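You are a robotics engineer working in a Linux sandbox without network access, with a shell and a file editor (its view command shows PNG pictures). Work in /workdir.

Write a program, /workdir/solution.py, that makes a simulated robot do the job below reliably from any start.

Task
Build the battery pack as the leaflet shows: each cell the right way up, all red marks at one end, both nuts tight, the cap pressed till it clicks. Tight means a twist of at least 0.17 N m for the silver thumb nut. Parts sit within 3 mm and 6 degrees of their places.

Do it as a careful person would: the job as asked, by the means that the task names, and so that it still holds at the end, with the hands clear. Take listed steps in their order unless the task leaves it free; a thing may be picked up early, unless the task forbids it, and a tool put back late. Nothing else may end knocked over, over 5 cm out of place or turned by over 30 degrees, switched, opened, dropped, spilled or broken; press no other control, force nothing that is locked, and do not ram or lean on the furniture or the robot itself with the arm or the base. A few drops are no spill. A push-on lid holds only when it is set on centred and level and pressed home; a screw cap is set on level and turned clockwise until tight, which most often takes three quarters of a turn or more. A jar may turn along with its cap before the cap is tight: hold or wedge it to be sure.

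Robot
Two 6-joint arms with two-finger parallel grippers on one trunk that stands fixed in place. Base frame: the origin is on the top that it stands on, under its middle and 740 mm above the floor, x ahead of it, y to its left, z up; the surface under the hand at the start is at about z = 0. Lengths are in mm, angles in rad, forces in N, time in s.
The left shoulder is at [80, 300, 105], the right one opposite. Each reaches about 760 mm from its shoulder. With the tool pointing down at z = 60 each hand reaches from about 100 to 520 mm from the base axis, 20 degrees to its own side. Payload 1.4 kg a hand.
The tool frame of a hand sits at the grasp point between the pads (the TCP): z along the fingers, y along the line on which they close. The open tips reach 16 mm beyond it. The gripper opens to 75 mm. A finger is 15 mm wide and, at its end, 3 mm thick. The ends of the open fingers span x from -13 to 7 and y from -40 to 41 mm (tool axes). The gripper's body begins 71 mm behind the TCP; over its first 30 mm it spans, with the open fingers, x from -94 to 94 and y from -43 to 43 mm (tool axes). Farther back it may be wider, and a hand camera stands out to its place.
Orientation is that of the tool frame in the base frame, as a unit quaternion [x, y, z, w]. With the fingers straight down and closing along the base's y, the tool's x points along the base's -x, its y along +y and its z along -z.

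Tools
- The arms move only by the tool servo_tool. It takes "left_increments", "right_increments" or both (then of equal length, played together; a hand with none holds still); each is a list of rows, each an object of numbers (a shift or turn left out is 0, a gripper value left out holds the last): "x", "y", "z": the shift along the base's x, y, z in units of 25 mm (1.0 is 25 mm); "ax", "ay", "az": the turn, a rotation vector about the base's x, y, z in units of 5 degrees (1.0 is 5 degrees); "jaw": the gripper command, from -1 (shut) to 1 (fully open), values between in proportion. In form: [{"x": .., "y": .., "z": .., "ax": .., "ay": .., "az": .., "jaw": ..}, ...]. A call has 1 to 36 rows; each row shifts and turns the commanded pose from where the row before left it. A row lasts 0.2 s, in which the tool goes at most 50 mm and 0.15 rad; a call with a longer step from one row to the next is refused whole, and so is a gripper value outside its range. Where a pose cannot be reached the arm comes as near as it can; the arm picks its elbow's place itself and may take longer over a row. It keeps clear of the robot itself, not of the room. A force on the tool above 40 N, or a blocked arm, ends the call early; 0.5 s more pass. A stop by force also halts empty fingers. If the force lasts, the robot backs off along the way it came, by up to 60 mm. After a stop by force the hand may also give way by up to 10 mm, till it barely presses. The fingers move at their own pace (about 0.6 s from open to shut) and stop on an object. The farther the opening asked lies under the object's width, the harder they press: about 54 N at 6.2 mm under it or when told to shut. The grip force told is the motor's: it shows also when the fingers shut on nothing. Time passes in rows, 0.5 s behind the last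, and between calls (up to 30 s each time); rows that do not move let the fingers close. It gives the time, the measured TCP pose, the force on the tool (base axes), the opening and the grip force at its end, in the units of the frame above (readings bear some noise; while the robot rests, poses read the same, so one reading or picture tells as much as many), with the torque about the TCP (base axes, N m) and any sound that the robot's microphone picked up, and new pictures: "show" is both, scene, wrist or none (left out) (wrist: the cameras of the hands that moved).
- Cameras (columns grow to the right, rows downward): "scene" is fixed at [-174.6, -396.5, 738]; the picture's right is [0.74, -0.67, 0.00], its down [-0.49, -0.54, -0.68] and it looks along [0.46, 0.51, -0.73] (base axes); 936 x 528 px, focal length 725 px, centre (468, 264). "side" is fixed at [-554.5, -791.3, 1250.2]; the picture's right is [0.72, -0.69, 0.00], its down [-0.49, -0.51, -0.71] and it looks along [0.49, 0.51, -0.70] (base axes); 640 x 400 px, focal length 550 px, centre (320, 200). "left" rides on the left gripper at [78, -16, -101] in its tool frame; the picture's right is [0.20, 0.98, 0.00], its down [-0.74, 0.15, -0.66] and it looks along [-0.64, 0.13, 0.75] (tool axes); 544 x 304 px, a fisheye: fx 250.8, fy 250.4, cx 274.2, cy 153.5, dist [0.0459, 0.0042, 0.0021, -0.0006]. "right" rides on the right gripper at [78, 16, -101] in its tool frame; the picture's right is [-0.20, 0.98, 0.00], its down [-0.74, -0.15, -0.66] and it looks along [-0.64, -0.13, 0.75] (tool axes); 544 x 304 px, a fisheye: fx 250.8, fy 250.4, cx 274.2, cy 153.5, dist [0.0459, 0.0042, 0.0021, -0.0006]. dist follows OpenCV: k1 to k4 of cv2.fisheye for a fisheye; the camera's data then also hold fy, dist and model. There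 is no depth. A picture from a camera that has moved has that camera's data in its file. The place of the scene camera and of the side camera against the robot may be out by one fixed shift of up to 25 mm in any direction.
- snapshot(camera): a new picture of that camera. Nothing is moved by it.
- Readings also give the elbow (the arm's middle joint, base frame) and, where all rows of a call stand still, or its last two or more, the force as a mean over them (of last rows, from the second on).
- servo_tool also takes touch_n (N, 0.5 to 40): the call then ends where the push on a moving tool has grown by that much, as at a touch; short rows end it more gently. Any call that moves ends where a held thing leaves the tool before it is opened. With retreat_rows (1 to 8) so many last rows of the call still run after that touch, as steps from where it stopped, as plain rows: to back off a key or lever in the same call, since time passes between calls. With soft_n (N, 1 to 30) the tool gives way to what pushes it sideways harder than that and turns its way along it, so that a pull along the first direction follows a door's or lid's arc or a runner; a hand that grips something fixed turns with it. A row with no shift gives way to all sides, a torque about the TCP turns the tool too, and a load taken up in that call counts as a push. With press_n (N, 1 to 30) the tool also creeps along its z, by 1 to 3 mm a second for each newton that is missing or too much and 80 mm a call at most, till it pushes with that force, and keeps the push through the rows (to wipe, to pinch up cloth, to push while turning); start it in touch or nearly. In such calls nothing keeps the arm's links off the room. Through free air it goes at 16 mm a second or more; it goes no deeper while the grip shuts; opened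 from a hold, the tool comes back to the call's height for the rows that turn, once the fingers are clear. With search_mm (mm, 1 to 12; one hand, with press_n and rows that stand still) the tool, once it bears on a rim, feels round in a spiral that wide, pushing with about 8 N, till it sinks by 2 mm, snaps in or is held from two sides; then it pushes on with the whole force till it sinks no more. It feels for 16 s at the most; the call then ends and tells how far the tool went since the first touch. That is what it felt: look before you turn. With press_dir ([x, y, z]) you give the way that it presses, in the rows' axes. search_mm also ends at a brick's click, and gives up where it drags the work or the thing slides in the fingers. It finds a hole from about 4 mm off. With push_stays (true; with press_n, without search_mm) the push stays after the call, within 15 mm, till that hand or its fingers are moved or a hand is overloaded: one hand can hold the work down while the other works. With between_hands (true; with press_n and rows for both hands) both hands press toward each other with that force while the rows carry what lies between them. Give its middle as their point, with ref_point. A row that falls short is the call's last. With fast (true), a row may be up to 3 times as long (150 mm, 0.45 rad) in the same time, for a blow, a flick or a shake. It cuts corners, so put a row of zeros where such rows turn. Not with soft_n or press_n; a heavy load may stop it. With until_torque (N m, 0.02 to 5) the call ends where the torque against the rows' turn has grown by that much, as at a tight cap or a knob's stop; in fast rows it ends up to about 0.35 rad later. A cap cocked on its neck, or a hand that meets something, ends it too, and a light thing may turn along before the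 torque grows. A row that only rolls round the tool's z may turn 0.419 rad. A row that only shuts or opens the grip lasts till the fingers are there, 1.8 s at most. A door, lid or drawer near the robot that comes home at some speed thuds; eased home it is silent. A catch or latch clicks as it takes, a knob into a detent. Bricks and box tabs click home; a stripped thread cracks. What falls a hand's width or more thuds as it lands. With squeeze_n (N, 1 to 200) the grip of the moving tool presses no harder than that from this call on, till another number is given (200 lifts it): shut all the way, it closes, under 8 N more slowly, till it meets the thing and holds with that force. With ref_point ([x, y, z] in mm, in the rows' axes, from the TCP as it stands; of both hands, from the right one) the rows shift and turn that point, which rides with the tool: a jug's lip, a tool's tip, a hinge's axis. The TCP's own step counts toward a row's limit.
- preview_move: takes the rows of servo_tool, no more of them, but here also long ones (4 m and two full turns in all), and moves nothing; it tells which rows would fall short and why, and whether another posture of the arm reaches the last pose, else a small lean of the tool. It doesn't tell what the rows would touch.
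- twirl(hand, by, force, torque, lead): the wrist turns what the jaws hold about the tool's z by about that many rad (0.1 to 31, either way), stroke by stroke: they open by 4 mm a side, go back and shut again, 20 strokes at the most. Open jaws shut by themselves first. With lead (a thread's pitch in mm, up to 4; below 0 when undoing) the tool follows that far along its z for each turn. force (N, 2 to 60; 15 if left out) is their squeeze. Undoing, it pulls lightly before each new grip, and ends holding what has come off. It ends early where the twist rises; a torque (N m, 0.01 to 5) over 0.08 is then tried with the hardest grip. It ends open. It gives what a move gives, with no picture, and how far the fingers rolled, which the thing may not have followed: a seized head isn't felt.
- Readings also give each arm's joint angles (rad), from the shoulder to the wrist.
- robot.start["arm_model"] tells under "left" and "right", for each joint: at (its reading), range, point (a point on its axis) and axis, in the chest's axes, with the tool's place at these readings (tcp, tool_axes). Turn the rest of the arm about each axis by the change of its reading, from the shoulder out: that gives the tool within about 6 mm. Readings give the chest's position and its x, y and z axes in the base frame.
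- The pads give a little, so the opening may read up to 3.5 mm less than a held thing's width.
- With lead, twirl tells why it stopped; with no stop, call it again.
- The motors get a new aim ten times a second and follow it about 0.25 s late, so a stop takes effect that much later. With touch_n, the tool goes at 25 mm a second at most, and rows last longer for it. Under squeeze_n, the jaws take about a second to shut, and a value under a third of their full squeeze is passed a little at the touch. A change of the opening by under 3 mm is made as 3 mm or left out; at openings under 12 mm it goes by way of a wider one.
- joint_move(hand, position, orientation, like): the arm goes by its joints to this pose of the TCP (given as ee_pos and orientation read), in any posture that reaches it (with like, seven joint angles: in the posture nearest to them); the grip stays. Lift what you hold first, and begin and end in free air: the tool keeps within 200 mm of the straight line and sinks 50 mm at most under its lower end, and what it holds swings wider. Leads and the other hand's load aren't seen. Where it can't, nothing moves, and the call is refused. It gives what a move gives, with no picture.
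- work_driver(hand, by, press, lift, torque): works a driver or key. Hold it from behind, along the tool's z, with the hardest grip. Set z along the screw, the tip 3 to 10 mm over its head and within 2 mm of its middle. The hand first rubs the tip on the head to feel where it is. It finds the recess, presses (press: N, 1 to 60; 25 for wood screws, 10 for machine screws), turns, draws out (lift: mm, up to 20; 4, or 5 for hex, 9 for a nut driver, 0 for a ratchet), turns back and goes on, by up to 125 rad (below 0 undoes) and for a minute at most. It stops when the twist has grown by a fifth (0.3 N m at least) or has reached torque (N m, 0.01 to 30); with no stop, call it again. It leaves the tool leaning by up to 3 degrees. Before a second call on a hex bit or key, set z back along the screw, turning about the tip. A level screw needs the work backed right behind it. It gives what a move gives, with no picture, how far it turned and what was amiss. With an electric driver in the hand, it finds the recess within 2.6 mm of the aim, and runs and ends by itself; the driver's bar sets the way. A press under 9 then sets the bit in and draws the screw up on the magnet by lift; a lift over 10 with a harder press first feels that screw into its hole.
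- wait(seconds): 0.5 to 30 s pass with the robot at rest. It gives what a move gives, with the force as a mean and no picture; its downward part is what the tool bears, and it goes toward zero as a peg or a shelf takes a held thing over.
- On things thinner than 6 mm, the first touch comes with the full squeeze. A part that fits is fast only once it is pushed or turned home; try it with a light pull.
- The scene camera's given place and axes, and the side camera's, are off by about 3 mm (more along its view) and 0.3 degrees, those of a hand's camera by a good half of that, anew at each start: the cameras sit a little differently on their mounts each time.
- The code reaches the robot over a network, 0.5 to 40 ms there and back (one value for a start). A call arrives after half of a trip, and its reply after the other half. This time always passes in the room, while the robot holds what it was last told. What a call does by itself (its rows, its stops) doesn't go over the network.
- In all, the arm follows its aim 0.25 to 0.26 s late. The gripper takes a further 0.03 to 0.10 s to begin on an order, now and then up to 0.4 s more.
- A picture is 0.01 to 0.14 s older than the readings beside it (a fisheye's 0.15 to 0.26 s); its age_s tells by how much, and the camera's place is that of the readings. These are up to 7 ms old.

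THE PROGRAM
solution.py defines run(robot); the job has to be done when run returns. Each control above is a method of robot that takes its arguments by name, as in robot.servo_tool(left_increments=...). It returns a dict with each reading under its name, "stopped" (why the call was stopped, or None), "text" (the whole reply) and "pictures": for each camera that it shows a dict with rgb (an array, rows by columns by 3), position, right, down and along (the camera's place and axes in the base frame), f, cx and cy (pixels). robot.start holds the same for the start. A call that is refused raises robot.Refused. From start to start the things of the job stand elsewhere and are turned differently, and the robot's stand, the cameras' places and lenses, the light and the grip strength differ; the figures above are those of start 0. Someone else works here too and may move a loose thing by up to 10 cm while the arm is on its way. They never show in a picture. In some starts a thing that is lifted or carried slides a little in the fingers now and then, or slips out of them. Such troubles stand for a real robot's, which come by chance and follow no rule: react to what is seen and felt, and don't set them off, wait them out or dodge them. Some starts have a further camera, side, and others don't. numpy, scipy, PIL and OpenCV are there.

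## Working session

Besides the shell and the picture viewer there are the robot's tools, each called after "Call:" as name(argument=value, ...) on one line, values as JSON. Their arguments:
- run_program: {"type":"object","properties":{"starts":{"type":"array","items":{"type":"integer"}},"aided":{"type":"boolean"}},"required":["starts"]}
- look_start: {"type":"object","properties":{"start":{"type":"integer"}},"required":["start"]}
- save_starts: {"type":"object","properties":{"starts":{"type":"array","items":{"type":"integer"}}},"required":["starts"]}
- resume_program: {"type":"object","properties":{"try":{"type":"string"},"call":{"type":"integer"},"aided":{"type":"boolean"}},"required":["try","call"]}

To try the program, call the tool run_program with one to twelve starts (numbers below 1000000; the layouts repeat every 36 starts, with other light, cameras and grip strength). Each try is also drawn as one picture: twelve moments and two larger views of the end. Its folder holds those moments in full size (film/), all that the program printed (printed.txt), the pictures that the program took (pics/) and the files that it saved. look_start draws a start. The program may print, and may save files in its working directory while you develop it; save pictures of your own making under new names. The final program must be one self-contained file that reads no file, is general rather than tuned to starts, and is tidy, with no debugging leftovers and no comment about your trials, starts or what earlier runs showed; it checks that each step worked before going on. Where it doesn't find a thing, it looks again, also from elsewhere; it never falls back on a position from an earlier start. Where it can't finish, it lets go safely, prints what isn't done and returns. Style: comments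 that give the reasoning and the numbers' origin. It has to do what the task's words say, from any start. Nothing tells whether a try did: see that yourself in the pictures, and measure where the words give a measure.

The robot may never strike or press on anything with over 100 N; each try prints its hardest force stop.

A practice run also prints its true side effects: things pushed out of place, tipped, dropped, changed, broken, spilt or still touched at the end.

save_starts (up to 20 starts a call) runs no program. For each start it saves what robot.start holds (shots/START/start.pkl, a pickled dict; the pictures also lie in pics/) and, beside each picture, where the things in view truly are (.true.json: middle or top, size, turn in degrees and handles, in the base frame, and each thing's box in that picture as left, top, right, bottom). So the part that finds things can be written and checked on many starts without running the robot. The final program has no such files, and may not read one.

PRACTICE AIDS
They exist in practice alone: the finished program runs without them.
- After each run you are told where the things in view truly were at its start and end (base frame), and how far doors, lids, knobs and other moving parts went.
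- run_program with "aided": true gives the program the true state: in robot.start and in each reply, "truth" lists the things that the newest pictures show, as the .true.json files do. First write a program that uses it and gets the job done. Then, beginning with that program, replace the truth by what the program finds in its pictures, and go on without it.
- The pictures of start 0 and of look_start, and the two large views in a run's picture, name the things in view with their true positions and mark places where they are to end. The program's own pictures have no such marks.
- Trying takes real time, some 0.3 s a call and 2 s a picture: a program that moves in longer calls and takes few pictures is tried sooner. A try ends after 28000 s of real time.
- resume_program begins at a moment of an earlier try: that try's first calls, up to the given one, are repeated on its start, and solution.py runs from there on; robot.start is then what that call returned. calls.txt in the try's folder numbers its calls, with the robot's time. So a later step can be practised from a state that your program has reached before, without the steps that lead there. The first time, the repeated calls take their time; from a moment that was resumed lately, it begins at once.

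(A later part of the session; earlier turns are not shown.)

```bash
cd /workdir && tail -75 runs/054_start157/trace.txt | cut -c1-190; echo ------; grep -n -E "span|stroke|FAILED|nut |swivel" runs/054_start39/trace.txt | cut -c1-170 | tail -80
```

```text
520 t939.7 attempt>fit>insert>approach><genexpr>>see>look n1 {'show': 'wrist'} r[253.8, 17.8, 141.6] F[0, -1, -1] w16.7  
   # fit163 r case q0.34 n61 BAD d[-0.2, -0.1, 0.2] [0.0, 0.0, -0.1] sd[1.4, 1.2, 1.3]
   # fit164 r cell q0.00 n0 BAD d[0.0, 0.0, 0.0] [0.0, 0.0, 0.0] sd[1.5, 1.2, 2.0]
   # fit165 r cell q0.00 n0 BAD d[0.0, 0.0, 0.0] [0.0, 0.0, 0.0] sd[1.2, 1.4, 2.0]
   # fit166 r cell q0.87 n18 ok d[0.3, 0.2, 0.0] [-0.0, 0.0, -0.0] sd[1.4, 1.2, 2.0]
   # fit167 r cell q0.55 n22 BAD d[0.0, 0.0, -0.3] [-0.0, 0.0, -0.0] sd[0.8, 0.8, 2.0]
   # fit168 r cell q0.00 n0 BAD d[0.0, 0.0, 0.0] [0.0, 0.0, 0.0] sd[0.6, 0.7, 1.9]
   # fit169 r cell q0.00 n0 BAD d[0.0, 0.0, 0.0] [0.0, 0.0, 0.0] sd[0.6, 0.9, 2.0]
   # fit170 r cell q0.00 n0 BAD d[0.0, 0.0, 0.0] [0.0, 0.0, 0.0] sd[0.7, 0.6, 2.0]
   # fit171 r cell q0.60 n20 ok d[0.1, 0.1, 0.5] [0.1, -0.1, 0.0] sd[1.0, 0.6, 1.6]
   # FAILED the case is not where it was
521 t941.4 attempt>back_off>withdraw>glide n4  r[254.3, 16.6, 178.5] F[-1, -5, -4] w16.7  
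522 t948.8 attempt>back_off>park>travel n32  r[277.1, -354.7, 239.7] F[1, 1, 1] w16.7  
523 t950.7 attempt>survey>look_round>travel n6  l[400.7, 298.0, 223.2] F[-2, 0, -3] w0.0  
524 t952.6 attempt>survey>look_round>travel n6  r[402.5, -301.8, 220.3] F[-5, 0, -3] w16.7  
525 t957.7 attempt>survey>look_round>both n23  l[410.5, 192.0, 236.8] F[1, 0, -1] w0.0 r[427.6, -405.9, 234.7] F[0, 0, -1] w16.7  
526 t958.4 attempt>survey>look_round>look n1 {'show': 'wrist'} l[410.5, 192.0, 236.8] F[1, 0, 0] w0.0 r[427.6, -405.8, 234.7] F[0, 0, 0] w16.7  
527 t960.2 attempt>survey>look_round>both n6  l[339.8, 300.6, 232.2] F[2, 0, 0] w0.0 r[352.7, -291.4, 228.3] F[2, 1, 2] w16.7  
528 t960.9 attempt>survey>look_round>look n1 {'show': 'wrist'} l[339.9, 300.5, 232.2] F[1, 2, 0] w0.0 r[352.8, -291.4, 228.2] F[1, 0, 1] w16.7  
529 t963.2 attempt>survey>look_round>both n8  l[360.1, 508.9, 237.7] F[-1, -6, -4] w0.0 r[368.7, -75.7, 234.7] F[-1, 1, 0] w16.7  
530 t963.9 attempt>survey>look_round>look n1 {'show': 'wrist'} l[360.2, 509.0, 238.2] F[0, -2, -1] w0.0 r[368.7, -75.6, 234.7] F[0, 0, 1] w16.7  
531 t967.9 attempt>survey>look_round>both n17  l[239.6, 87.3, 232.7] F[2, 0, 0] w0.0 r[257.7, -519.1, 229.2] F[2, 0, 1] w16.7  
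532 t968.6 attempt>survey>look_round>look n1 {'show': 'wrist'} l[239.7, 87.3, 232.7] F[2, 0, 1] w0.0 r[257.7, -519.0, 229.2] F[1, 0, 1] w16.7  
533 t970.4 attempt>survey>look_round>both n6  l[191.1, -41.7, 239.2] F[3, -1, 0] w0.0 r[205.7, -654.7, 234.7] F[-2, 2, -2] w16.7  
534 t971.1 attempt>survey>look_round>look n1 {'show': 'wrist'} l[191.3, -41.7, 239.1] F[0, 0, 0] w0.0 r[205.6, -654.7, 234.8] F[-1, 1, -2] w16.7  
535 t978.9 attempt>survey>look_round>both n36  l[329.2, 41.0, 228.3] F[1, -2, 1] w0.0 r[319.5, -545.3, 221.7] F[1, 1, -1] w16.7  
536 t980.2 attempt>survey>look_round>both n4  l[333.4, 32.3, 237.7] F[0, -1, 0] w0.0 r[325.6, -552.6, 232.5] F[0, -1, -1] w16.7  
537 t980.9 attempt>survey>look_round>look n1 {'show': 'wrist'} l[333.4, 32.3, 237.7] F[2, -2, 1] w0.0 r[325.8, -552.4, 232.5] F[0, 1, 0] w16.7  
538 t983.0 attempt>survey>look_round>both n8  l[348.5, 247.6, 232.6] F[2, -4, 2] w0.0 r[336.5, -344.1, 228.9] F[2, -5, 2] w16.7  
539 t983.7 attempt>survey>look_round>look n1 {'show': 'wrist'} l[348.5, 247.5, 232.5] F[1, -1, 0] w0.0 r[336.2, -344.1, 228.7] F[1, -1, 0] w16.7  
540 t985.5 attempt>survey>look_round>both n6  l[438.7, 350.7, 239.3] F[1, -1, 0] w0.0 r[422.5, -247.1, 234.6] F[0, -1, 0] w16.7  
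541 t986.2 attempt>survey>look_round>look n1 {'show': 'wrist'} l[438.7, 350.6, 239.2] F[-2, 0, 0] w0.0 r[422.4, -246.7, 234.6] F[-1, 1, -1] w16.7  
542 t988.3 attempt>survey>look_round>both n8  l[287.5, 488.2, 232.7] F[3, -1, 1] w0.0 r[270.3, -118.2, 228.7] F[-1, -1, -1] w16.7  
543 t989.0 attempt>survey>look_round>look n1 {'show': 'wrist'} l[287.5, 488.1, 232.7] F[0, 0, 0] w0.0 r[270.5, -118.3, 228.7] F[0, -1, -2] w16.7  
544 t990.8 attempt>survey>look_round>both n6  l[253.2, 630.1, 239.2] F[1, 0, 0] w0.0 r[240.3, 17.6, 234.1] F[-4, -3, -4] w16.7  
545 t991.5 attempt>survey>look_round>look n1 {'show': 'wrist'} l[253.5, 629.8, 239.1] F[0, -2, -1] w0.0 r[240.5, 17.6, 234.3] F[-1, 0, 0] w16.7  
546 t996.1 attempt>survey>look_round>both n20  l[262.7, 353.8, 235.0] F[0, -2, -1] w0.0 r[263.7, -352.4, 231.7] F[1, 0, 0] w16.7  
   # pack 0.81 [-0.35 -0.52 -2.1  -0.   -0.    0.  ]
   # found frame [122. 126.   8.] 87 9 0.93
   # found cover [ 447. -146.   11.] -92 0 0.84
   # found board [ 351. -142.   11.] -93 1 0.71
   # found cap [382. 179.  -5.] 118 2 0.89
   # found nut [205. 148.  -1.] 0 1 0.84
   # found nut [421. 121.  -6.] 0 2 0.75
   # found red plate [166. -78.  -0.] 147 1 0.64
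   # found black plate [157.  97.  -1.] 176 3 0.48
   # found blue plate [434.  28.  -6.] 172 2 0.46
547 t1022.6 attempt>fit>insert>approach><genexpr>>tour>travel n32  r[253.6, 16.8, 141.7] F[0, -1, -1] w16.7  
548 t1023.4 attempt>fit>insert>approach><genexpr>>see>look n1 {'show': 'wrist'} r[253.8, 16.7, 141.8] F[1, 0, 0] w16.7  
   # fit172 r case q0.38 n62 BAD d[0.3, 0.1, 0.3] [0.0, 0.0, -0.1] sd[1.4, 1.2, 1.3]
   # fit173 r cell q0.00 n0 BAD d[0.0, 0.0, 0.0] [0.0, 0.0, 0.0] sd[1.5, 1.2, 2.0]
   # fit174 r cell q0.00 n0 BAD d[0.0, 0.0, 0.0] [0.0, 0.0, 0.0] sd[1.2, 1.4, 2.0]
   # fit175 r cell q0.86 n18 ok d[0.6, 0.3, -0.2] [-0.1, -0.0, -0.0] sd[1.3, 1.1, 2.0]
   # fit176 r cell q0.55 n26 BAD d[0.1, 0.1, -0.1] [-0.0, 0.0, -0.0] sd[0.8, 0.8, 2.0]
   # fit177 r cell q0.00 n0 BAD d[0.0, 0.0, 0.0] [0.0, 0.0, 0.0] sd[0.6, 0.7, 1.9]
   # fit178 r cell q0.00 n0 BAD d[0.0, 0.0, 0.0] [0.0, 0.0, 0.0] sd[0.6, 0.9, 2.0]
   # fit179 r cell q0.00 n0 BAD d[0.0, 0.0, 0.0] [0.0, 0.0, 0.0] sd[0.7, 0.6, 2.0]
   # fit180 r cell q0.60 n20 ok d[0.1, 0.1, 0.6] [0.1, -0.1, 0.0] sd[1.1, 0.6, 1.6]
   # FAILED the case is not where it was
   # times [45, 97, 26, 28, 28, 30, 68, 63, 32, 33, 67]
549 t1025.0 attempt>finish>back_off>withdraw>glide n4  r[253.3, 14.5, 178.1] F[0, -3, -4] w16.7  
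550 t1032.3 attempt>finish>back_off>park>travel n32  r[276.6, -354.6, 239.5] F[-2, 2, -3] w16.7  
   # relocate cell right 0 [  5.  -0. -37.]
   # set down [340.    0.   32.5] -60
551 t1036.3 attempt>finish>relocate>set_down>travel n15  r[353.5, -0.2, 117.2] F[0, -1, 0] w16.7  
552 t1037.0 attempt>finish>relocate>set_down>see>look n1 {'show': 'wrist'} r[353.5, -0.3, 117.3] F[-1, -1, -1] w16.7  
   # fit181 r cell q0.60 n20 ok d[0.1, 0.1, 0.5] [0.0, -0.0, 0.0] sd[1.1, 0.6, 1.6]
553 t1038.4 attempt>finish>relocate>set_down>glide n4  r[354.8, 0.5, 89.3] F[3, 2, 0] w16.7  
554 t1039.7 attempt>finish>relocate>set_down>glide n4  r[354.9, 1.5, 76.3] F[0, 0, 0] w16.7  
   # height 30.2
555 t1040.8 attempt>finish>relocate>set_down>jaws n2  r[354.7, 2.0, 76.0] F[1, 0, 0] w28.6  
556 t1042.2 attempt>finish>relocate>set_down>withdraw>glide n4  r[354.4, 0.1, 112.6] F[1, -1, -1] w28.6  
557 t1042.9 attempt>finish>relocate>set_down>see>look n1 {'show': 'wrist'} r[354.4, 0.1, 112.5] F[0, 0, 0] w28.6  
   # fit182 r cell q0.61 n23 ok d[2.4, -0.6, 0.5] [-0.0, -0.0, 0.0] sd[2.7, 2.8, 1.8]
558 t1046.6 attempt>finish>park>travel n14  r[278.2, -353.9, 240.4] F[4, 0, 4] w28.6  
------
1451:   # fit293 r nut q0.79 n56 ok d[-0.5, 0.3, -0.9] [0.0, -0.1, -0.0] sd[1.0, 0.7, 2.2]
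1457:   # stroke 55 out of reach [-0.03, -0.01, 0.06] 97.1
1459:   # stroke 0 out of reach [-0.01, -0.03, 0.04] 97.1
1464:   # fit295 r nut q0.65 n58 ok d[-0.1, 0.4, -0.5] [0.1, -0.0, -0.0] sd[0.4, 1.3, 2.3]
1465:   # nut [59.7  0.  96.9] True
1470:   # FAILED the nut does not go down
1474:894 t1463.2 attempt>run_down>swivel>hold>close_in>travel n22  r[222.8, -123.7, 61.0] F[1, 0, 1] w74.8  
1475:895 t1464.0 attempt>run_down>swivel>hold>close_in>sight>see>look n1 {'show': 'wrist'} r[222.8, -123.8, 61.0] F[0, 0, 1] w74.8  
1477:896 t1465.0 attempt>run_down>swivel>hold>close_in>glide n2  r[222.3, -124.0, 38.6] F[-1, 0, 1] w74.8  
1478:897 t1465.8 attempt>run_down>swivel>hold>close_in>sight>see>look n1 {'show': 'wrist'} r[222.5, -124.0, 38.2] F[0, 0, 1] w74.8  
1480:898 t1467.3 attempt>run_down>swivel>hold>close_in>glide n3  r[224.2, -124.3, 20.1] F[2, 2, 0] w74.8  
1481:899 t1468.0 attempt>run_down>swivel>hold>close_in>settle n1  r[226.4, -120.2, 27.0] F[4, 0, 1] w74.8  
1482:900 t1469.0 attempt>run_down>swivel>hold>close_in>settle n1  r[227.6, -117.1, 28.5] F[2, 1, 1] w74.8  
1484:901 t1470.1 attempt>run_down>swivel>hold>jaws n2  r[226.9, -116.5, 28.4] F[0, 0, 1] w57.4  
1485:902 t1471.9 attempt>run_down>swivel>glide n6  r[232.6, -118.8, 29.2] F[-6, -4, 9] w57.4  
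1486:903 t1472.6 attempt>run_down>swivel>settle n1  r[232.1, -118.8, 28.5] F[-4, -7, 10] w57.4  
1487:904 t1473.4 attempt>run_down>swivel>settle n1  r[231.8, -118.5, 28.0] F[-5, -9, 13] w57.4  
1488:905 t1474.1 attempt>run_down>swivel>settle n1  r[232.8, -118.6, 28.0] F[-6, -5, 12] w57.4  
1489:906 t1474.9 attempt>run_down>swivel>settle n1  r[232.5, -117.8, 28.2] F[-7, -9, 14] w57.4  
1490:907 t1475.6 attempt>run_down>swivel>settle n1  r[233.2, -116.9, 28.1] F[-6, -8, 13] w57.4  
1491:908 t1476.4 attempt>run_down>swivel>settle n1  r[233.8, -117.2, 28.2] F[-8, -7, 13] w57.4  
1492:909 t1477.1 attempt>run_down>swivel>settle n1  r[234.7, -117.5, 28.4] F[-9, -7, 12] w57.4  
1493:910 t1477.8 attempt>run_down>swivel>settle n1  r[235.0, -117.2, 28.3] F[-8, -7, 15] w57.4  
1494:911 t1479.0 attempt>run_down>swivel>glide n3  r[234.5, -117.5, 28.9] F[-2, 0, 6] w57.4  
1495:912 t1480.2 attempt>run_down>swivel>let_go>jaws n2  r[234.5, -120.0, 24.4] F[-1, 0, 1] w73.5  
1496:913 t1481.5 attempt>run_down>swivel>let_go>withdraw>glide n4  r[232.8, -127.3, 53.6] F[-2, 0, 0] w73.5  
1497:914 t1489.5 attempt>run_down>swivel>let_go>park>travel n30  r[252.7, -366.6, 224.9] F[1, 1, 2] w73.5  
1510:   # span 292 528
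1514:   # fit301 r nut q0.81 n56 ok d[-0.8, 0.6, -1.5] [0.1, -0.2, -0.0] sd[0.9, 1.0, 2.2]
1522:   # stroke 35 out of reach [-0.08, 0.01, 0.05] 96.9
1524:   # stroke 0 out of reach [-0.05, 0.03, 0.02] 96.9
1529:   # fit303 r nut q0.75 n58 ok d[-0.2, 0.5, -0.8] [0.0, -0.0, -0.0] sd[0.4, 1.3, 2.3]
1530:   # nut [59.7  0.  96.8] True
1531:   # span 292 528
1535:   # fit305 r nut q0.81 n54 ok d[-0.6, 0.5, -1.2] [-0.1, -0.1, -0.0] sd[0.8, 0.9, 2.1]
1542:   # stroke 33 out of reach [-0.17, -0.05, 0.05] 96.8
1544:   # stroke 0 out of reach [-0.06, -0.06, 0.06] 96.8
1549:   # fit307 r nut q0.89 n51 ok d[-0.3, 0.8, -1.4] [0.0, -0.0, -0.0] sd[0.4, 1.3, 2.3]
1550:   # nut [59.6 -0.  96.7] True
1551:   # span 292 528
1555:   # fit309 r nut q0.82 n58 ok d[-0.6, 0.5, -1.2] [-0.0, -0.2, -0.0] sd[0.8, 0.9, 2.1]
1562:   # stroke 33 out of reach [-0.06, -0.04, 0.05] 96.7
1564:   # stroke 0 out of reach [-0.03, 0.03, 0.07] 96.7
1569:   # fit311 r nut q0.72 n54 ok d[-1.3, 0.6, -0.6] [-0.2, -1.2, -0.2] sd[0.5, 1.3, 2.3]
1570:   # nut [59.6 -0.1 96.6] True
1575:   # FAILED the nut does not go down
1579:968 t1575.3 attempt>run_down>swivel>hold>close_in>travel n23  r[227.2, -125.4, 66.1] F[0, 1, 1] w74.6  
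1580:969 t1576.0 attempt>run_down>swivel>hold>close_in>sight>see>look n1 {'show': 'wrist'} r[227.1, -125.3, 66.1] F[-2, 0, 1] w74.6  
1582:970 t1577.1 attempt>run_down>swivel>hold>close_in>glide n2  r[227.9, -123.5, 41.7] F[1, -1, 2] w74.6  
1583:971 t1577.8 attempt>run_down>swivel>hold>close_in>sight>see>look n1 {'show': 'wrist'} r[228.4, -123.9, 41.8] F[-1, 1, 1] w74.6  
1585:972 t1579.1 attempt>run_down>swivel>hold>close_in>glide n3  r[228.8, -122.8, 25.4] F[0, 0, 1] w74.6  
1586:973 t1579.8 attempt>run_down>swivel>hold>close_in>settle n1  r[230.0, -119.3, 31.1] F[2, 0, 0] w74.6  
1587:974 t1580.6 attempt>run_down>swivel>hold>close_in>settle n1  r[232.8, -116.8, 33.6] F[4, -1, 0] w74.6  
1588:975 t1581.4 attempt>run_down>swivel>hold>close_in>settle n1  r[233.8, -117.5, 34.9] F[2, 2, 0] w74.6  
1589:976 t1582.2 attempt>run_down>swivel>hold>close_in>settle n1  r[233.6, -116.3, 35.0] F[-1, -1, -1] w74.6  
1591:977 t1583.3 attempt>run_down>swivel>hold>jaws n2  r[233.3, -115.6, 36.0] F[-1, -2, 0] w57.2  
1592:978 t1585.1 attempt>run_down>swivel>glide n6  r[235.5, -117.2, 35.1] F[-4, -3, 10] w57.2  
1593:979 t1586.0 attempt>run_down>swivel>glide n1  r[236.0, -117.3, 34.8] F[-5, -5, 10] w57.2  
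1594:980 t1587.2 attempt>run_down>swivel>let_go>jaws n2  r[229.4, -123.5, 21.4] F[1, -2, 0] w73.0  
1595:981 t1588.3 attempt>run_down>swivel>let_go>withdraw>glide n3  r[226.8, -130.6, 48.3] F[-4, 0, -2] w73.0  
1596:982 t1593.5 attempt>run_down>swivel>let_go>park>travel n21  r[253.2, -364.9, 219.3] F[2, 1, 1] w73.0  
1612:   # span 292 528
1616:   # fit317 r nut q0.80 n58 ok d[-0.7, 0.5, -1.4] [0.1, -0.2, -0.0] sd[0.9, 1.0, 2.1]
1623:   # stroke 237 None [-0.36, 0.11, 0.05] 96.6
1633:   # stroke 237 None [-0.14, 0.05, 0.07] 96.0
1643:   # stroke 237 None [-0.21, 0.08, 0.07] 95.3
1653:   # stroke 237 None [-0.25, 0.25, 0.09] 94.7
1665:   # stroke 237 None [-0.19, 0.15, 0.07] 94.0
1677:   # stroke 236 None [-0.11, 0.03, 0.1] 93.4
1688:   # stroke 119 stopped in row 19 (right hand): the torque grew by the amount asked; the commanded pose is now the measured one [-0.18, -0.01, 0.2] 93.0
1690:   # stroke 0 stopped in row 3 (right hand): the torque grew by the amount asked; the commanded pose is now the measured one [-0.28, -0.04, 0.1] 93.0
1695:   # fit319 r nut q0.85 n58 ok d[0.3, 0.4, -1.0] [-0.3, -0.3, -0.0] sd[1.2, 0.5, 2.5]
1696:   # nut [59.6 -0.1 92.9] True
1712:   # span 320 416
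1716:   # fit323 l nut q0.79 n58 ok d[0.4, 0.7, -1.1] [-0.4, -0.2, 0.0] sd[1.3, 0.8, 2.3]
1725:   # stroke 95 None [-0.15, -0.03, 0.26] 94.3
1733:   # stroke 43 stopped in row 21 (left hand): the torque grew by the amount asked; the commanded pose is now the measured one [-0.02, 0.0, -0.01] 94.0
1735:   # stroke 2 stopped in row 3 (left hand): the torque grew by the amount asked; the commanded pose is now the measured one [-0.13, -0.03, -0.03] 94.0
1740:   # fit325 l nut q0.85 n58 ok d[0.8, -0.1, -1.5] [-0.1, -0.0, -0.0] sd[1.3, 0.5, 2.5]
1741:   # nut [-60.2   0.   93.8] True
```

```bash
cd /workdir && grep -n -B28 -A6 FAILED runs/054_start53/trace.txt | cut -c1-210 | head -90; ls runs/054_start157 runs/054_start157/fits | head -30; ls runs/054_start157/pics | tail -12
```

```text
1490-984 t1608.4 attempt>run_down>screw>jaws n2  r[291.7, -126.3, 116.7] F[0, 0, 0] w23.8 q[0.79, -0.04, 0.0, 1.91, 1.25, 1.59, -2.0] a[-3.17, 3.82, -3.51, -0.01, -0.01, 0.0]  
1491-985 t1619.3 attempt>run_down>screw>sweep n36 {'until_torque': 0.3} r[288.6, -131.3, 114.8] F[-1, -1, 0] w23.8 q[0.74, 0.15, 0.0, 1.7, 1.26, 1.59, -0.64] a[3.86, 2.65, -1.84, -0.0, 0.01, -0.02]  
1492-986 t1629.5 attempt>run_down>screw>sweep n36 {'until_torque': 0.3} r[283.3, -132.2, 114.3] F[1, 0, 0] w23.8 q[0.57, 0.13, 0.0, 1.72, 1.26, 1.59, 0.59] a[5.8, -3.59, -2.34, 0.0, -0.0, -0.06]  
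1493-987 t1639.4 attempt>run_down>screw>sweep n33 {'until_torque': 0.3} r[280.7, -133.2, 114.8] F[-1, -1, 0] w22.1 q[0.52, -0.02, 0.0, 1.88, 1.25, 1.62, 1.6] a[-5.06, -9.67, -2.02, 0.0, -0.03, -0.31] stopped in
1494-   # stroke 222 stopped in row 30 (right hand): the torque grew by the amount asked; the commanded pose is now the measured one [0.03, 0.07, 0.02] 93.1
1495-988 t1640.4 attempt>run_down>screw>sweep n8 {'until_torque': 0.3} r[281.8, -132.9, 114.2] F[0, 1, 1] w22.1 q[0.51, -0.01, 0.0, 1.87, 1.26, 1.61, 1.59] a[-4.96, -8.56, -1.38, 0.01, -0.03, -0.32] stopped in 
1496-   # stroke 0 stopped in row 3 (right hand): the torque grew by the amount asked; the commanded pose is now the measured one [-0.08, 0.11, 0.08] 93.1
1497-989 t1641.6 attempt>run_down>screw>jaws n2  r[282.1, -131.9, 114.3] F[-1, 0, 1] w46.2 q[0.51, -0.01, 0.0, 1.87, 1.26, 1.61, 1.6] a[0.73, 0.74, -0.11, 0.0, -0.0, 0.01]  
1498-990 t1642.9 attempt>run_down>screw>withdraw>glide n4  r[283.2, -132.1, 154.5] F[1, 0, -1] w46.2 q[0.51, -0.03, 0.0, 1.73, 1.39, 1.61, 1.61] a[-0.46, 0.82, 2.21, 0.01, 0.0, 0.01]  
1499-991 t1643.6 attempt>run_down>screw>see>look n1 {'show': 'wrist'} r[283.2, -132.1, 154.5] F[0, 0, -1] w46.2 q[0.51, -0.03, 0.0, 1.73, 1.39, 1.61, 1.61] a[-0.46, 0.82, 2.21, 0.01, 0.0, 0.01]  
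1500-   # fit235 r case q0.02 n36 BAD d[0.2, 1.2, 0.3] [0.1, 0.0, -0.1] sd[1.4, 1.7, 1.3]
1501-   # fit236 r nut q0.24 n58 BAD d[1.9, 0.3, 3.4] [-0.0, 1.5, -0.0] sd[1.7, 1.3, 2.6]
1502-   # nut [60.1 -0.3 93. ] True
1503-992 t1647.1 attempt>run_down>park>travel n12  r[273.0, -348.8, 237.7] F[2, 0, 3] w46.2  
1504-993 t1648.2 attempt>run_down>let_go>jaws n2  l[258.1, -4.3, 33.3] F[0, 0, -1] w73.1  
1505-994 t1649.6 attempt>run_down>let_go>withdraw>glide n4  l[254.3, -0.7, 70.8] F[0, 0, 0] w73.1  
1506-995 t1655.2 attempt>run_down>let_go>park>travel n21  l[255.9, 359.9, 231.2] F[1, 0, 1] w73.1  
1507-   # STEP 22 tighten the first nut
1508-996 t1661.7 attempt>run_down>hold>close_in>travel n26  r[297.0, -141.2, 107.9] F[3, -8, 21] w75.0  
1509-997 t1662.4 attempt>run_down>hold>close_in>sight>see>look n1 {'show': 'wrist'} r[296.9, -141.6, 107.7] F[2, -7, 18] w75.0  
1510-   # fit237 r case q0.53 n202 ok d[-0.8, -6.5, -1.8] [-0.4, 0.4, -2.9] sd[2.1, 2.2, 1.0]
1511-998 t1663.5 attempt>run_down>hold>close_in>glide n2  r[294.8, -144.3, 104.0] F[-1, -17, 32] w75.0  
1512-999 t1664.3 attempt>run_down>hold>close_in>sight>see>look n1 {'show': 'wrist'} r[294.8, -144.2, 103.9] F[0, -14, 32] w75.0  
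1513-   # fit238 r case q0.55 n147 BAD d[-2.3, -5.1, -5.9] [-1.2, 0.8, -0.1] sd[1.1, 1.1, 0.8]
1514-1000 t1665.1 attempt>run_down>hold>close_in>sight>glide n1  r[296.0, -143.9, 106.1] F[0, -12, 26] w75.0  
1515-1001 t1665.8 attempt>run_down>hold>close_in>sight>see>look n1 {'show': 'wrist'} r[295.9, -143.8, 106.0] F[-1, -13, 26] w75.0  
1516-   # fit239 r case q0.48 n166 ok d[-0.3, -2.9, -3.4] [-0.7, 0.2, -0.1] sd[1.1, 1.1, 0.8]
1517-1002 t1667.0 attempt>run_down>hold>close_in>glide n4  r[290.7, -143.8, 109.8] F[0, 0, 3] w75.0 stopped in row 3 (right hand): the force on the tool passed its limit at 46 N (the readings are from after the
1518:   # FAILED servo_tool was refused: row 1 steps farther than a row can; nothing moved
1519-1003 t1668.0 attempt>back_off>jaws n2  r[295.3, -143.1, 110.1] F[-1, -1, 3] w75.0  stops so far: 1, the hardest at 46 N
1520-1004 t1670.2 attempt>back_off>withdraw>glide n8  r[299.2, -144.1, 198.0] F[-1, 0, -1] w75.0  stops so far: 1, the hardest at 46 N
1521-1005 t1675.3 attempt>back_off>park>travel n22  r[277.3, -352.0, 283.5] F[0, 1, -3] w75.0  stops so far: 1, the hardest at 46 N
1522-1006 t1682.6 attempt>run_down>hold>close_in>travel n29  r[294.0, -143.0, 127.3] F[-1, 0, 0] w75.0  stops so far: 1, the hardest at 46 N
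1523-1007 t1683.3 attempt>run_down>hold>close_in>sight>see>look n1 {'show': 'wrist'} r[293.5, -142.5, 127.1] F[-1, 0, 1] w75.0  stops so far: 1, the hardest at 46 N
1524-   # fit240 r case q0.68 n189 ok d[-1.1, -0.9, -0.3] [-0.4, 0.4, -0.3] sd[1.3, 1.5, 1.0]
runs/054_start157:
calls.txt
film
film.png
fits
keep
pics
printed.txt
solution.py
trace.txt

runs/054_start157/fits:
000.pkl
001.pkl
002.pkl
003.pkl
004.pkl
005.pkl
006.pkl
007.pkl
008.pkl
009.pkl
010.pkl
011.pkl
012.pkl
013.pkl
014.pkl
015.pkl
016.pkl
017.pkl
594_right.json
594_right.png
596_left.json
596_left.png
596_right.json
596_right.png
600_right.json
600_right.png
604_right.json
604_right.png
609_right.json
609_right.png
```

```bash
cd /workdir && ls runs/054_start157/pics | tail -30 | tr '\n' ' '; ls dev; grep -n "approach" runs/054_start157/trace.txt | tail -14 | cut -c1-150; sed -n 1508,1545p runs/054_start53/trace.txt | cut -c1-140; grep -n -A12 "STEP 21\|STEP 19" runs/054_start53/trace.txt | cut -c1-150 | head -50
```

```text
585_left.json 585_left.png 585_right.json 585_right.png 588_left.json 588_left.png 588_right.json 588_right.png 590_left.json 590_left.png 590_right.json 590_right.png 592_left.json 592_left.png 592_right.json 592_right.png 594_left.json 594_left.png 594_right.json 594_right.png 596_left.json 596_left.png 596_right.json 596_right.png 600_right.json 600_right.png 604_right.json 604_right.png 609_right.json 609_right.png __pycache__
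all.py
cam.py
d1.py
d2.py
d3.py
dead.py
dims.py
draw.py
dry.py
dryfall.py
edge.py
ev.sh
ex.py
fail.sh
final.py
fitcase.py
fitkin.py
geo.py
harness.py
inhand.py
kin.py
last.py
lastviews.py
leaf.py
lib.py
map.py
off.py
one.py
ortho.py
plot.py
refinal.py
resurvey.py
sf.py
sites.py
slides.py
stk.py
sub.py
t1.py
t2.py
t3.py
t4.py
t5.py
t6.py
t7.py
tr.sh
why.py
x1.py
x2.py
x3.py
x4.py
x5.py
x6.py
xrun.py
xswivel.py
604:372 t509.2 attempt>fit>insert>approach><genexpr>>tour>travel n25  r[240.4, 9.6, 145.2] F[-2, -5, -4] w16.9  
605:373 t509.9 attempt>fit>insert>approach><genexpr>>see>look n1 {'show': 'wrist'} r[240.4, 9.6, 145.3] F[0, -1, 0] w16.9  
663:407 t597.4 attempt>fit>insert>approach><genexpr>>tour>travel n36  r[254.4, 18.9, 145.2] F[-1, 0, 2] w16.7  
664:408 t598.1 attempt>fit>insert>approach><genexpr>>see>look n1 {'show': 'wrist'} r[254.4, 18.9, 144.9] F[0, -1, -1] w16.7  
711:435 t682.1 attempt>fit>insert>approach><genexpr>>tour>travel n32  r[254.0, 18.0, 143.5] F[0, 0, 0] w16.7  
712:436 t682.9 attempt>fit>insert>approach><genexpr>>see>look n1 {'show': 'wrist'} r[253.8, 18.1, 143.6] F[-1, -2, 0] w16.7  
759:463 t769.6 attempt>fit>insert>approach><genexpr>>tour>travel n32  r[254.2, 18.5, 143.3] F[1, -2, -2] w16.7  
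760:464 t770.3 attempt>fit>insert>approach><genexpr>>see>look n1 {'show': 'wrist'} r[254.3, 18.6, 143.4] F[0, -2, 0] w16.7  
807:491 t854.3 attempt>fit>insert>approach><genexpr>>tour>travel n32  r[254.1, 18.0, 142.9] F[0, -4, -2] w16.7  
808:492 t855.0 attempt>fit>insert>approach><genexpr>>see>look n1 {'show': 'wrist'} r[254.2, 17.9, 143.0] F[0, -1, -1] w16.7  
855:519 t939.0 attempt>fit>insert>approach><genexpr>>tour>travel n32  r[253.8, 17.7, 141.5] F[-1, -3, -1] w16.7  
856:520 t939.7 attempt>fit>insert>approach><genexpr>>see>look n1 {'show': 'wrist'} r[253.8, 17.8, 141.6] F[0, -1, -1] w16.7  
903:547 t1022.6 attempt>fit>insert>approach><genexpr>>tour>travel n32  r[253.6, 16.8, 141.7] F[0, -1, -1] w16.7  
904:548 t1023.4 attempt>fit>insert>approach><genexpr>>see>look n1 {'show': 'wrist'} r[253.8, 16.7, 141.8] F[1, 0, 0] w16.7  
996 t1661.7 attempt>run_down>hold>close_in>travel n26  r[297.0, -141.2, 107.9] F[3, -8, 21] w75.0  
997 t1662.4 attempt>run_down>hold>close_in>sight>see>look n1 {'show': 'wrist'} r[296.9, -141.6, 107.7] F[2, -7, 18] w75.0  
   # fit237 r case q0.53 n202 ok d[-0.8, -6.5, -1.8] [-0.4, 0.4, -2.9] sd[2.1, 2.2, 1.0]
998 t1663.5 attempt>run_down>hold>close_in>glide n2  r[294.8, -144.3, 104.0] F[-1, -17, 32] w75.0  
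999 t1664.3 attempt>run_down>hold>close_in>sight>see>look n1 {'show': 'wrist'} r[294.8, -144.2, 103.9] F[0, -14, 32] w75.0  
   # fit238 r case q0.55 n147 BAD d[-2.3, -5.1, -5.9] [-1.2, 0.8, -0.1] sd[1.1, 1.1, 0.8]
1000 t1665.1 attempt>run_down>hold>close_in>sight>glide n1  r[296.0, -143.9, 106.1] F[0, -12, 26] w75.0  
1001 t1665.8 attempt>run_down>hold>close_in>sight>see>look n1 {'show': 'wrist'} r[295.9, -143.8, 106.0] F[-1, -13, 26] w75.0  
   # fit239 r case q0.48 n166 ok d[-0.3, -2.9, -3.4] [-0.7, 0.2, -0.1] sd[1.1, 1.1, 0.8]
1002 t1667.0 attempt>run_down>hold>close_in>glide n4  r[290.7, -143.8, 109.8] F[0, 0, 3] w75.0 stopped in row 3 (right hand): the force on t
   # FAILED servo_tool was refused: row 1 steps farther than a row can; nothing moved
1003 t1668.0 attempt>back_off>jaws n2  r[295.3, -143.1, 110.1] F[-1, -1, 3] w75.0  stops so far: 1, the hardest at 46 N
1004 t1670.2 attempt>back_off>withdraw>glide n8  r[299.2, -144.1, 198.0] F[-1, 0, -1] w75.0  stops so far: 1, the hardest at 46 N
1005 t1675.3 attempt>back_off>park>travel n22  r[277.3, -352.0, 283.5] F[0, 1, -3] w75.0  stops so far: 1, the hardest at 46 N
1006 t1682.6 attempt>run_down>hold>close_in>travel n29  r[294.0, -143.0, 127.3] F[-1, 0, 0] w75.0  stops so far: 1, the hardest at 46 N
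1007 t1683.3 attempt>run_down>hold>close_in>sight>see>look n1 {'show': 'wrist'} r[293.5, -142.5, 127.1] F[-1, 0, 1] w75.0  stops so far: 1, 
   # fit240 r case q0.68 n189 ok d[-1.1, -0.9, -0.3] [-0.4, 0.4, -0.3] sd[1.3, 1.5, 1.0]
1008 t1684.4 attempt>run_down>hold>close_in>glide n2  r[293.4, -140.8, 104.2] F[0, 1, 2] w75.0  stops so far: 1, the hardest at 46 N
1009 t1685.1 attempt>run_down>hold>close_in>sight>see>look n1 {'show': 'wrist'} r[292.7, -140.2, 104.2] F[0, 0, 1] w75.0  stops so far: 1, t
   # fit241 r case q0.53 n200 ok d[-0.7, -1.3, -0.4] [-0.3, 0.2, -0.1] sd[0.9, 1.1, 0.8]
1010 t1686.4 attempt>run_down>hold>close_in>glide n3  r[290.5, -141.3, 87.2] F[1, 0, 1] w75.0  stops so far: 1, the hardest at 46 N
1011 t1687.1 attempt>run_down>hold>close_in>settle n1  r[289.6, -142.9, 53.8] F[0, 0, 2] w75.0  stops so far: 1, the hardest at 46 N
1012 t1687.9 attempt>run_down>hold>close_in>settle n1  r[288.1, -141.0, 40.1] F[-1, 0, 2] w75.0  stops so far: 1, the hardest at 46 N
1013 t1688.6 attempt>run_down>hold>close_in>settle n1  r[288.1, -141.9, 37.7] F[-1, 0, 0] w75.0  stops so far: 1, the hardest at 46 N
1014 t1689.3 attempt>run_down>hold>close_in>settle n1  r[287.6, -141.5, 37.2] F[0, -1, 1] w75.0  stops so far: 1, the hardest at 46 N
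   # grip miss [ 0.4 -0.2 -0.9]
1015 t1691.0 attempt>run_down>hold>jaws n2  r[287.1, -141.9, 36.7] F[-1, 1, 1] w57.1  stops so far: 1, the hardest at 46 N
   # span 184 276
1016 t1696.0 attempt>run_down>screw>travel n19  l[264.4, -19.2, 136.1] F[-1, 3, -2] w46.2 q[1.05, 0.57, 0.0, 1.04, 1.5, 1.57, -0.46] a[3.65,
1017 t1696.8 attempt>run_down>screw>see>look n1 {'show': 'wrist'} l[264.4, -19.2, 136.2] F[-1, 1, 0] w46.2 q[1.05, 0.57, 0.0, 1.04, 1.5, 1.5
   # fit242 l case q0.75 n160 ok d[-0.1, -0.4, 0.8] [-0.6, 0.6, 0.2] sd[2.1, 2.1, 1.5]
   # fit243 l nut q0.89 n58 ok d[0.6, -0.0, -2.0] [0.1, -0.6, 0.0] sd[1.4, 0.5, 2.2]
1018 t1698.2 attempt>run_down>screw>glide n4  l[258.0, -9.2, 114.8] F[0, 0, 0] w46.2 q[1.05, 0.57, 0.0, 1.14, 1.46, 1.57, -0.46] a[1.46, -2.
1019 t1699.0 attempt>run_down>screw>settle n1  l[259.7, -9.8, 116.1] F[0, 1, -1] w46.2 q[1.06, 0.57, 0.0, 1.13, 1.47, 1.59, -0.44] a[2.01, -
1020 t1699.7 attempt>run_down>screw>settle n1  l[260.8, -10.2, 118.4] F[-1, 3, -2] w46.2 q[1.06, 0.58, 0.0, 1.11, 1.48, 1.6, -0.43] a[2.22, 
1021 t1700.8 attempt>run_down>screw>jaws n2  l[260.5, -10.6, 118.0] F[1, -1, 0] w22.4 q[1.06, 0.58, 0.0, 1.11, 1.48, 1.6, -0.43] a[1.84, -2.
1022 t1714.6 attempt>run_down>screw>sweep n36 {'until_torque': 0.3} l[262.6, -13.9, 116.4] F[2, -3, 3] w22.4 q[1.13, 0.38, 0.0, 1.41, 1.38, 
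1023 t1716.1 attempt>run_down>screw>sweep n5 {'until_torque': 0.3} l[262.6, -13.9, 115.7] F[-1, 2, 1] w22.4 q[1.12, 0.35, 0.0, 1.46, 1.37, 1
1100:   # STEP 19 run the first nut down
1101-667 t1033.2 attempt>run_down>hold>close_in>travel n19  r[294.5, -141.6, 79.6] F[-1, 1, 1] w74.8  
1102-668 t1034.0 attempt>run_down>hold>close_in>sight>see>look n1 {'show': 'wrist'} r[294.4, -141.5, 79.7] F[0, 0, 1] w74.8  
1103-   # fit214 r case q0.58 n250 ok d[0.3, -1.1, -0.9] [-0.4, 0.2, -0.1] sd[1.2, 1.3, 1.0]
1104-669 t1035.1 attempt>run_down>hold>close_in>glide n2  r[294.5, -142.3, 56.5] F[-1, 2, 2] w74.8  
1105-670 t1035.8 attempt>run_down>hold>close_in>sight>see>look n1 {'show': 'wrist'} r[294.3, -142.1, 56.6] F[-1, 0, 1] w74.8  
1106-   # fit215 r case q0.61 n158 ok d[-0.1, -1.3, -0.1] [-0.1, 0.1, 0.1] sd[0.8, 1.0, 0.7]
1107-671 t1037.1 attempt>run_down>hold>close_in>glide n3  r[294.8, -140.4, 40.7] F[0, 1, 0] w74.8  
1108-672 t1037.8 attempt>run_down>hold>close_in>settle n1  r[294.4, -140.6, 36.2] F[-3, 0, 0] w74.8  
1109-673 t1038.6 attempt>run_down>hold>close_in>settle n1  r[295.6, -140.1, 36.7] F[1, 1, 0] w74.8  
1110-   # grip miss [0.3 0.4 0.2]
1111-674 t1040.2 attempt>run_down>hold>jaws n2  r[295.7, -139.8, 37.0] F[2, 0, 0] w57.1  
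1112-   # span 184 252
--
1390:   # STEP 21 tighten the second nut
1391-900 t1377.9 attempt>run_down>park>travel n10  r[268.7, -352.1, 236.9] F[-1, 1, -2] w32.8  
1392-901 t1383.4 attempt>run_down>hold>close_in>travel n20  l[260.7, 0.3, 75.9] F[1, -1, 2] w74.8  
1393-902 t1384.2 attempt>run_down>hold>close_in>sight>see>look n1 {'show': 'wrist'} l[260.7, 0.3, 75.9] F[0, 1, 1] w74.8  
1394-   # fit231 l case q0.58 n260 ok d[-0.4, -2.5, -1.9] [-0.2, 0.3, -0.0] sd[1.5, 1.5, 1.6]
1395-903 t1385.3 attempt>run_down>hold>close_in>glide n2  l[258.7, 1.2, 51.7] F[0, 0, 1] w74.8  
1396-904 t1386.0 attempt>run_down>hold>close_in>sight>see>look n1 {'show': 'wrist'} l[258.6, 1.2, 51.6] F[0, 0, 0] w74.8  
1397-   # fit232 l case q0.58 n165 ok d[0.2, -0.3, -0.2] [-0.0, -0.1, -0.1] sd[1.1, 0.7, 1.1]
1398-905 t1387.3 attempt>run_down>hold>close_in>glide n3  l[258.8, 0.4, 34.9] F[0, 0, 0] w74.8  
1399-906 t1388.0 attempt>run_down>hold>close_in>settle n1  l[259.6, -0.5, 31.6] F[0, -1, 0] w74.8  
1400-907 t1388.8 attempt>run_down>hold>close_in>settle n1  l[260.4, -2.8, 32.9] F[-2, 2, 0] w74.8  
1401-   # grip miss [ 0.5 -0.3 -0.1]
1402-908 t1389.9 attempt>run_down>hold>jaws n2  l[260.2, -2.9, 33.4] F[0, 0, 1] w57.1  
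```

```bash
cd /workdir && grep -n "HOLDS" -A8 src/80_plan.py | head -60; grep -n "def carry" -A48 src/80_plan.py; ls runs/054_start53/pics | awk -F_ '$1>1040 && $1<1130' | grep png | tr '\n' ' '
```

```text
53:HOLDS = {end: [grip for z in (14, 8, 20) for h, pitches in ((90 + 90 * end, (46, 42, 54)), (90 - 90 * end, (-44, -54)))
54-               for grip in grips(z, 58, (h,), (60 * end,), pitches, 9, cost=0.5 * (z > 14))] for end in (1, -1)}
55-# Cells are held at the red end (1) or the other (-1). A lying one is taken beyond the cradle's rails.
56-END_GRIPS = {1: GRIPS["cell"], -1: grips(CELL_HALF - 14, 18, ROUND, base=FLIP)}
57-# The fingertip's inner corner stays above the rails' height; where the outer one is the lower, it goes deeper.
58-SIDE_GRIPS = {end: [grip for h, p in itertools.product(ACROSS, PITCHES) for grip in
59-                    grips(-4.5 + np.clip(7 * end * np.cos(h * DEG) * np.sin(p * DEG), -3, 0), 18, (h,), (30 * end,),
60-                          (p,), base=inv(LYING))] for end in (1, -1)}
61-
--
130:        mine = np.where(poses[..., 1:2, :1] * SIDE[hand] > 0, HOLDS[1][0].tool, HOLDS[-1][0].tool)
131-        holds = np.array([poses @ turn(z=a * DEG) @ mine for a in (0, 4, -4)])
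132-        cost += 1.5 * np.minimum(strain(holds[0], hand), 9)
133-        cost += 5 * ramp(own_gap(holds, ik(holds, hand), hand).min(0), 32, 5)
134-    return cost
135-
136-
137-class Planner:
138-    """Rates poses of a hand that handles a thing. The other arm is parked, or `beside` it as it takes it."""
188:    def carry(self, choices, source, ways=None, bound=np.inf, up=EZ, prices=0):
189-        """The cheapest grip with which the part can be taken and put down: cost, grip."""
190-        tools = source @ np.array([grip.tool for grip in choices])
191-        picks = np.stack([backed(tools, by, self.hand, up) for by in (0, 15, LIFT)], 1)
192-        first = strain(picks, self.hand).max(1) + [grip.cost for grip in choices]
193-        first += RNG.uniform(0, self.whim, len(first))
194-        least = first.copy()
195-        for i in np.nonzero(np.isfinite(first))[0] if ways is not None else ():
196-            least[i] += (strain(ways @ choices[i].tool, self.hand).max(1) + prices).min()
197-        best = bound, None
198-        for i in np.argsort(least):
199-            if least[i] >= best[0]:
200-                break
201-            if self.fits(choices[i]):
202-                cost = first[i] + self.blindness(picks[i, 1:], source)
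203-                cost += self.crowding(picks[i], choices[i].open) if cost < best[0] else 0
204-                if ways is not None and cost < best[0]:
205-                    more, way = self.put_down(choices[i], ways, best[0] - cost, prices)
206-                    cost += np.inf if way is None else more
207-                best = min(best, (cost, choices[i]), key=lambda b: b[0])
208-        return best
209-
1051_right.png 1057_right.png 1059_right.png 1061_right.png 1069_right.png 1071_right.png 1079_left.png 1098_left.png 1106_left.png 1108_left.png 1113_left.png 1115_left.png 1117_left.png 1125_left.png 
```

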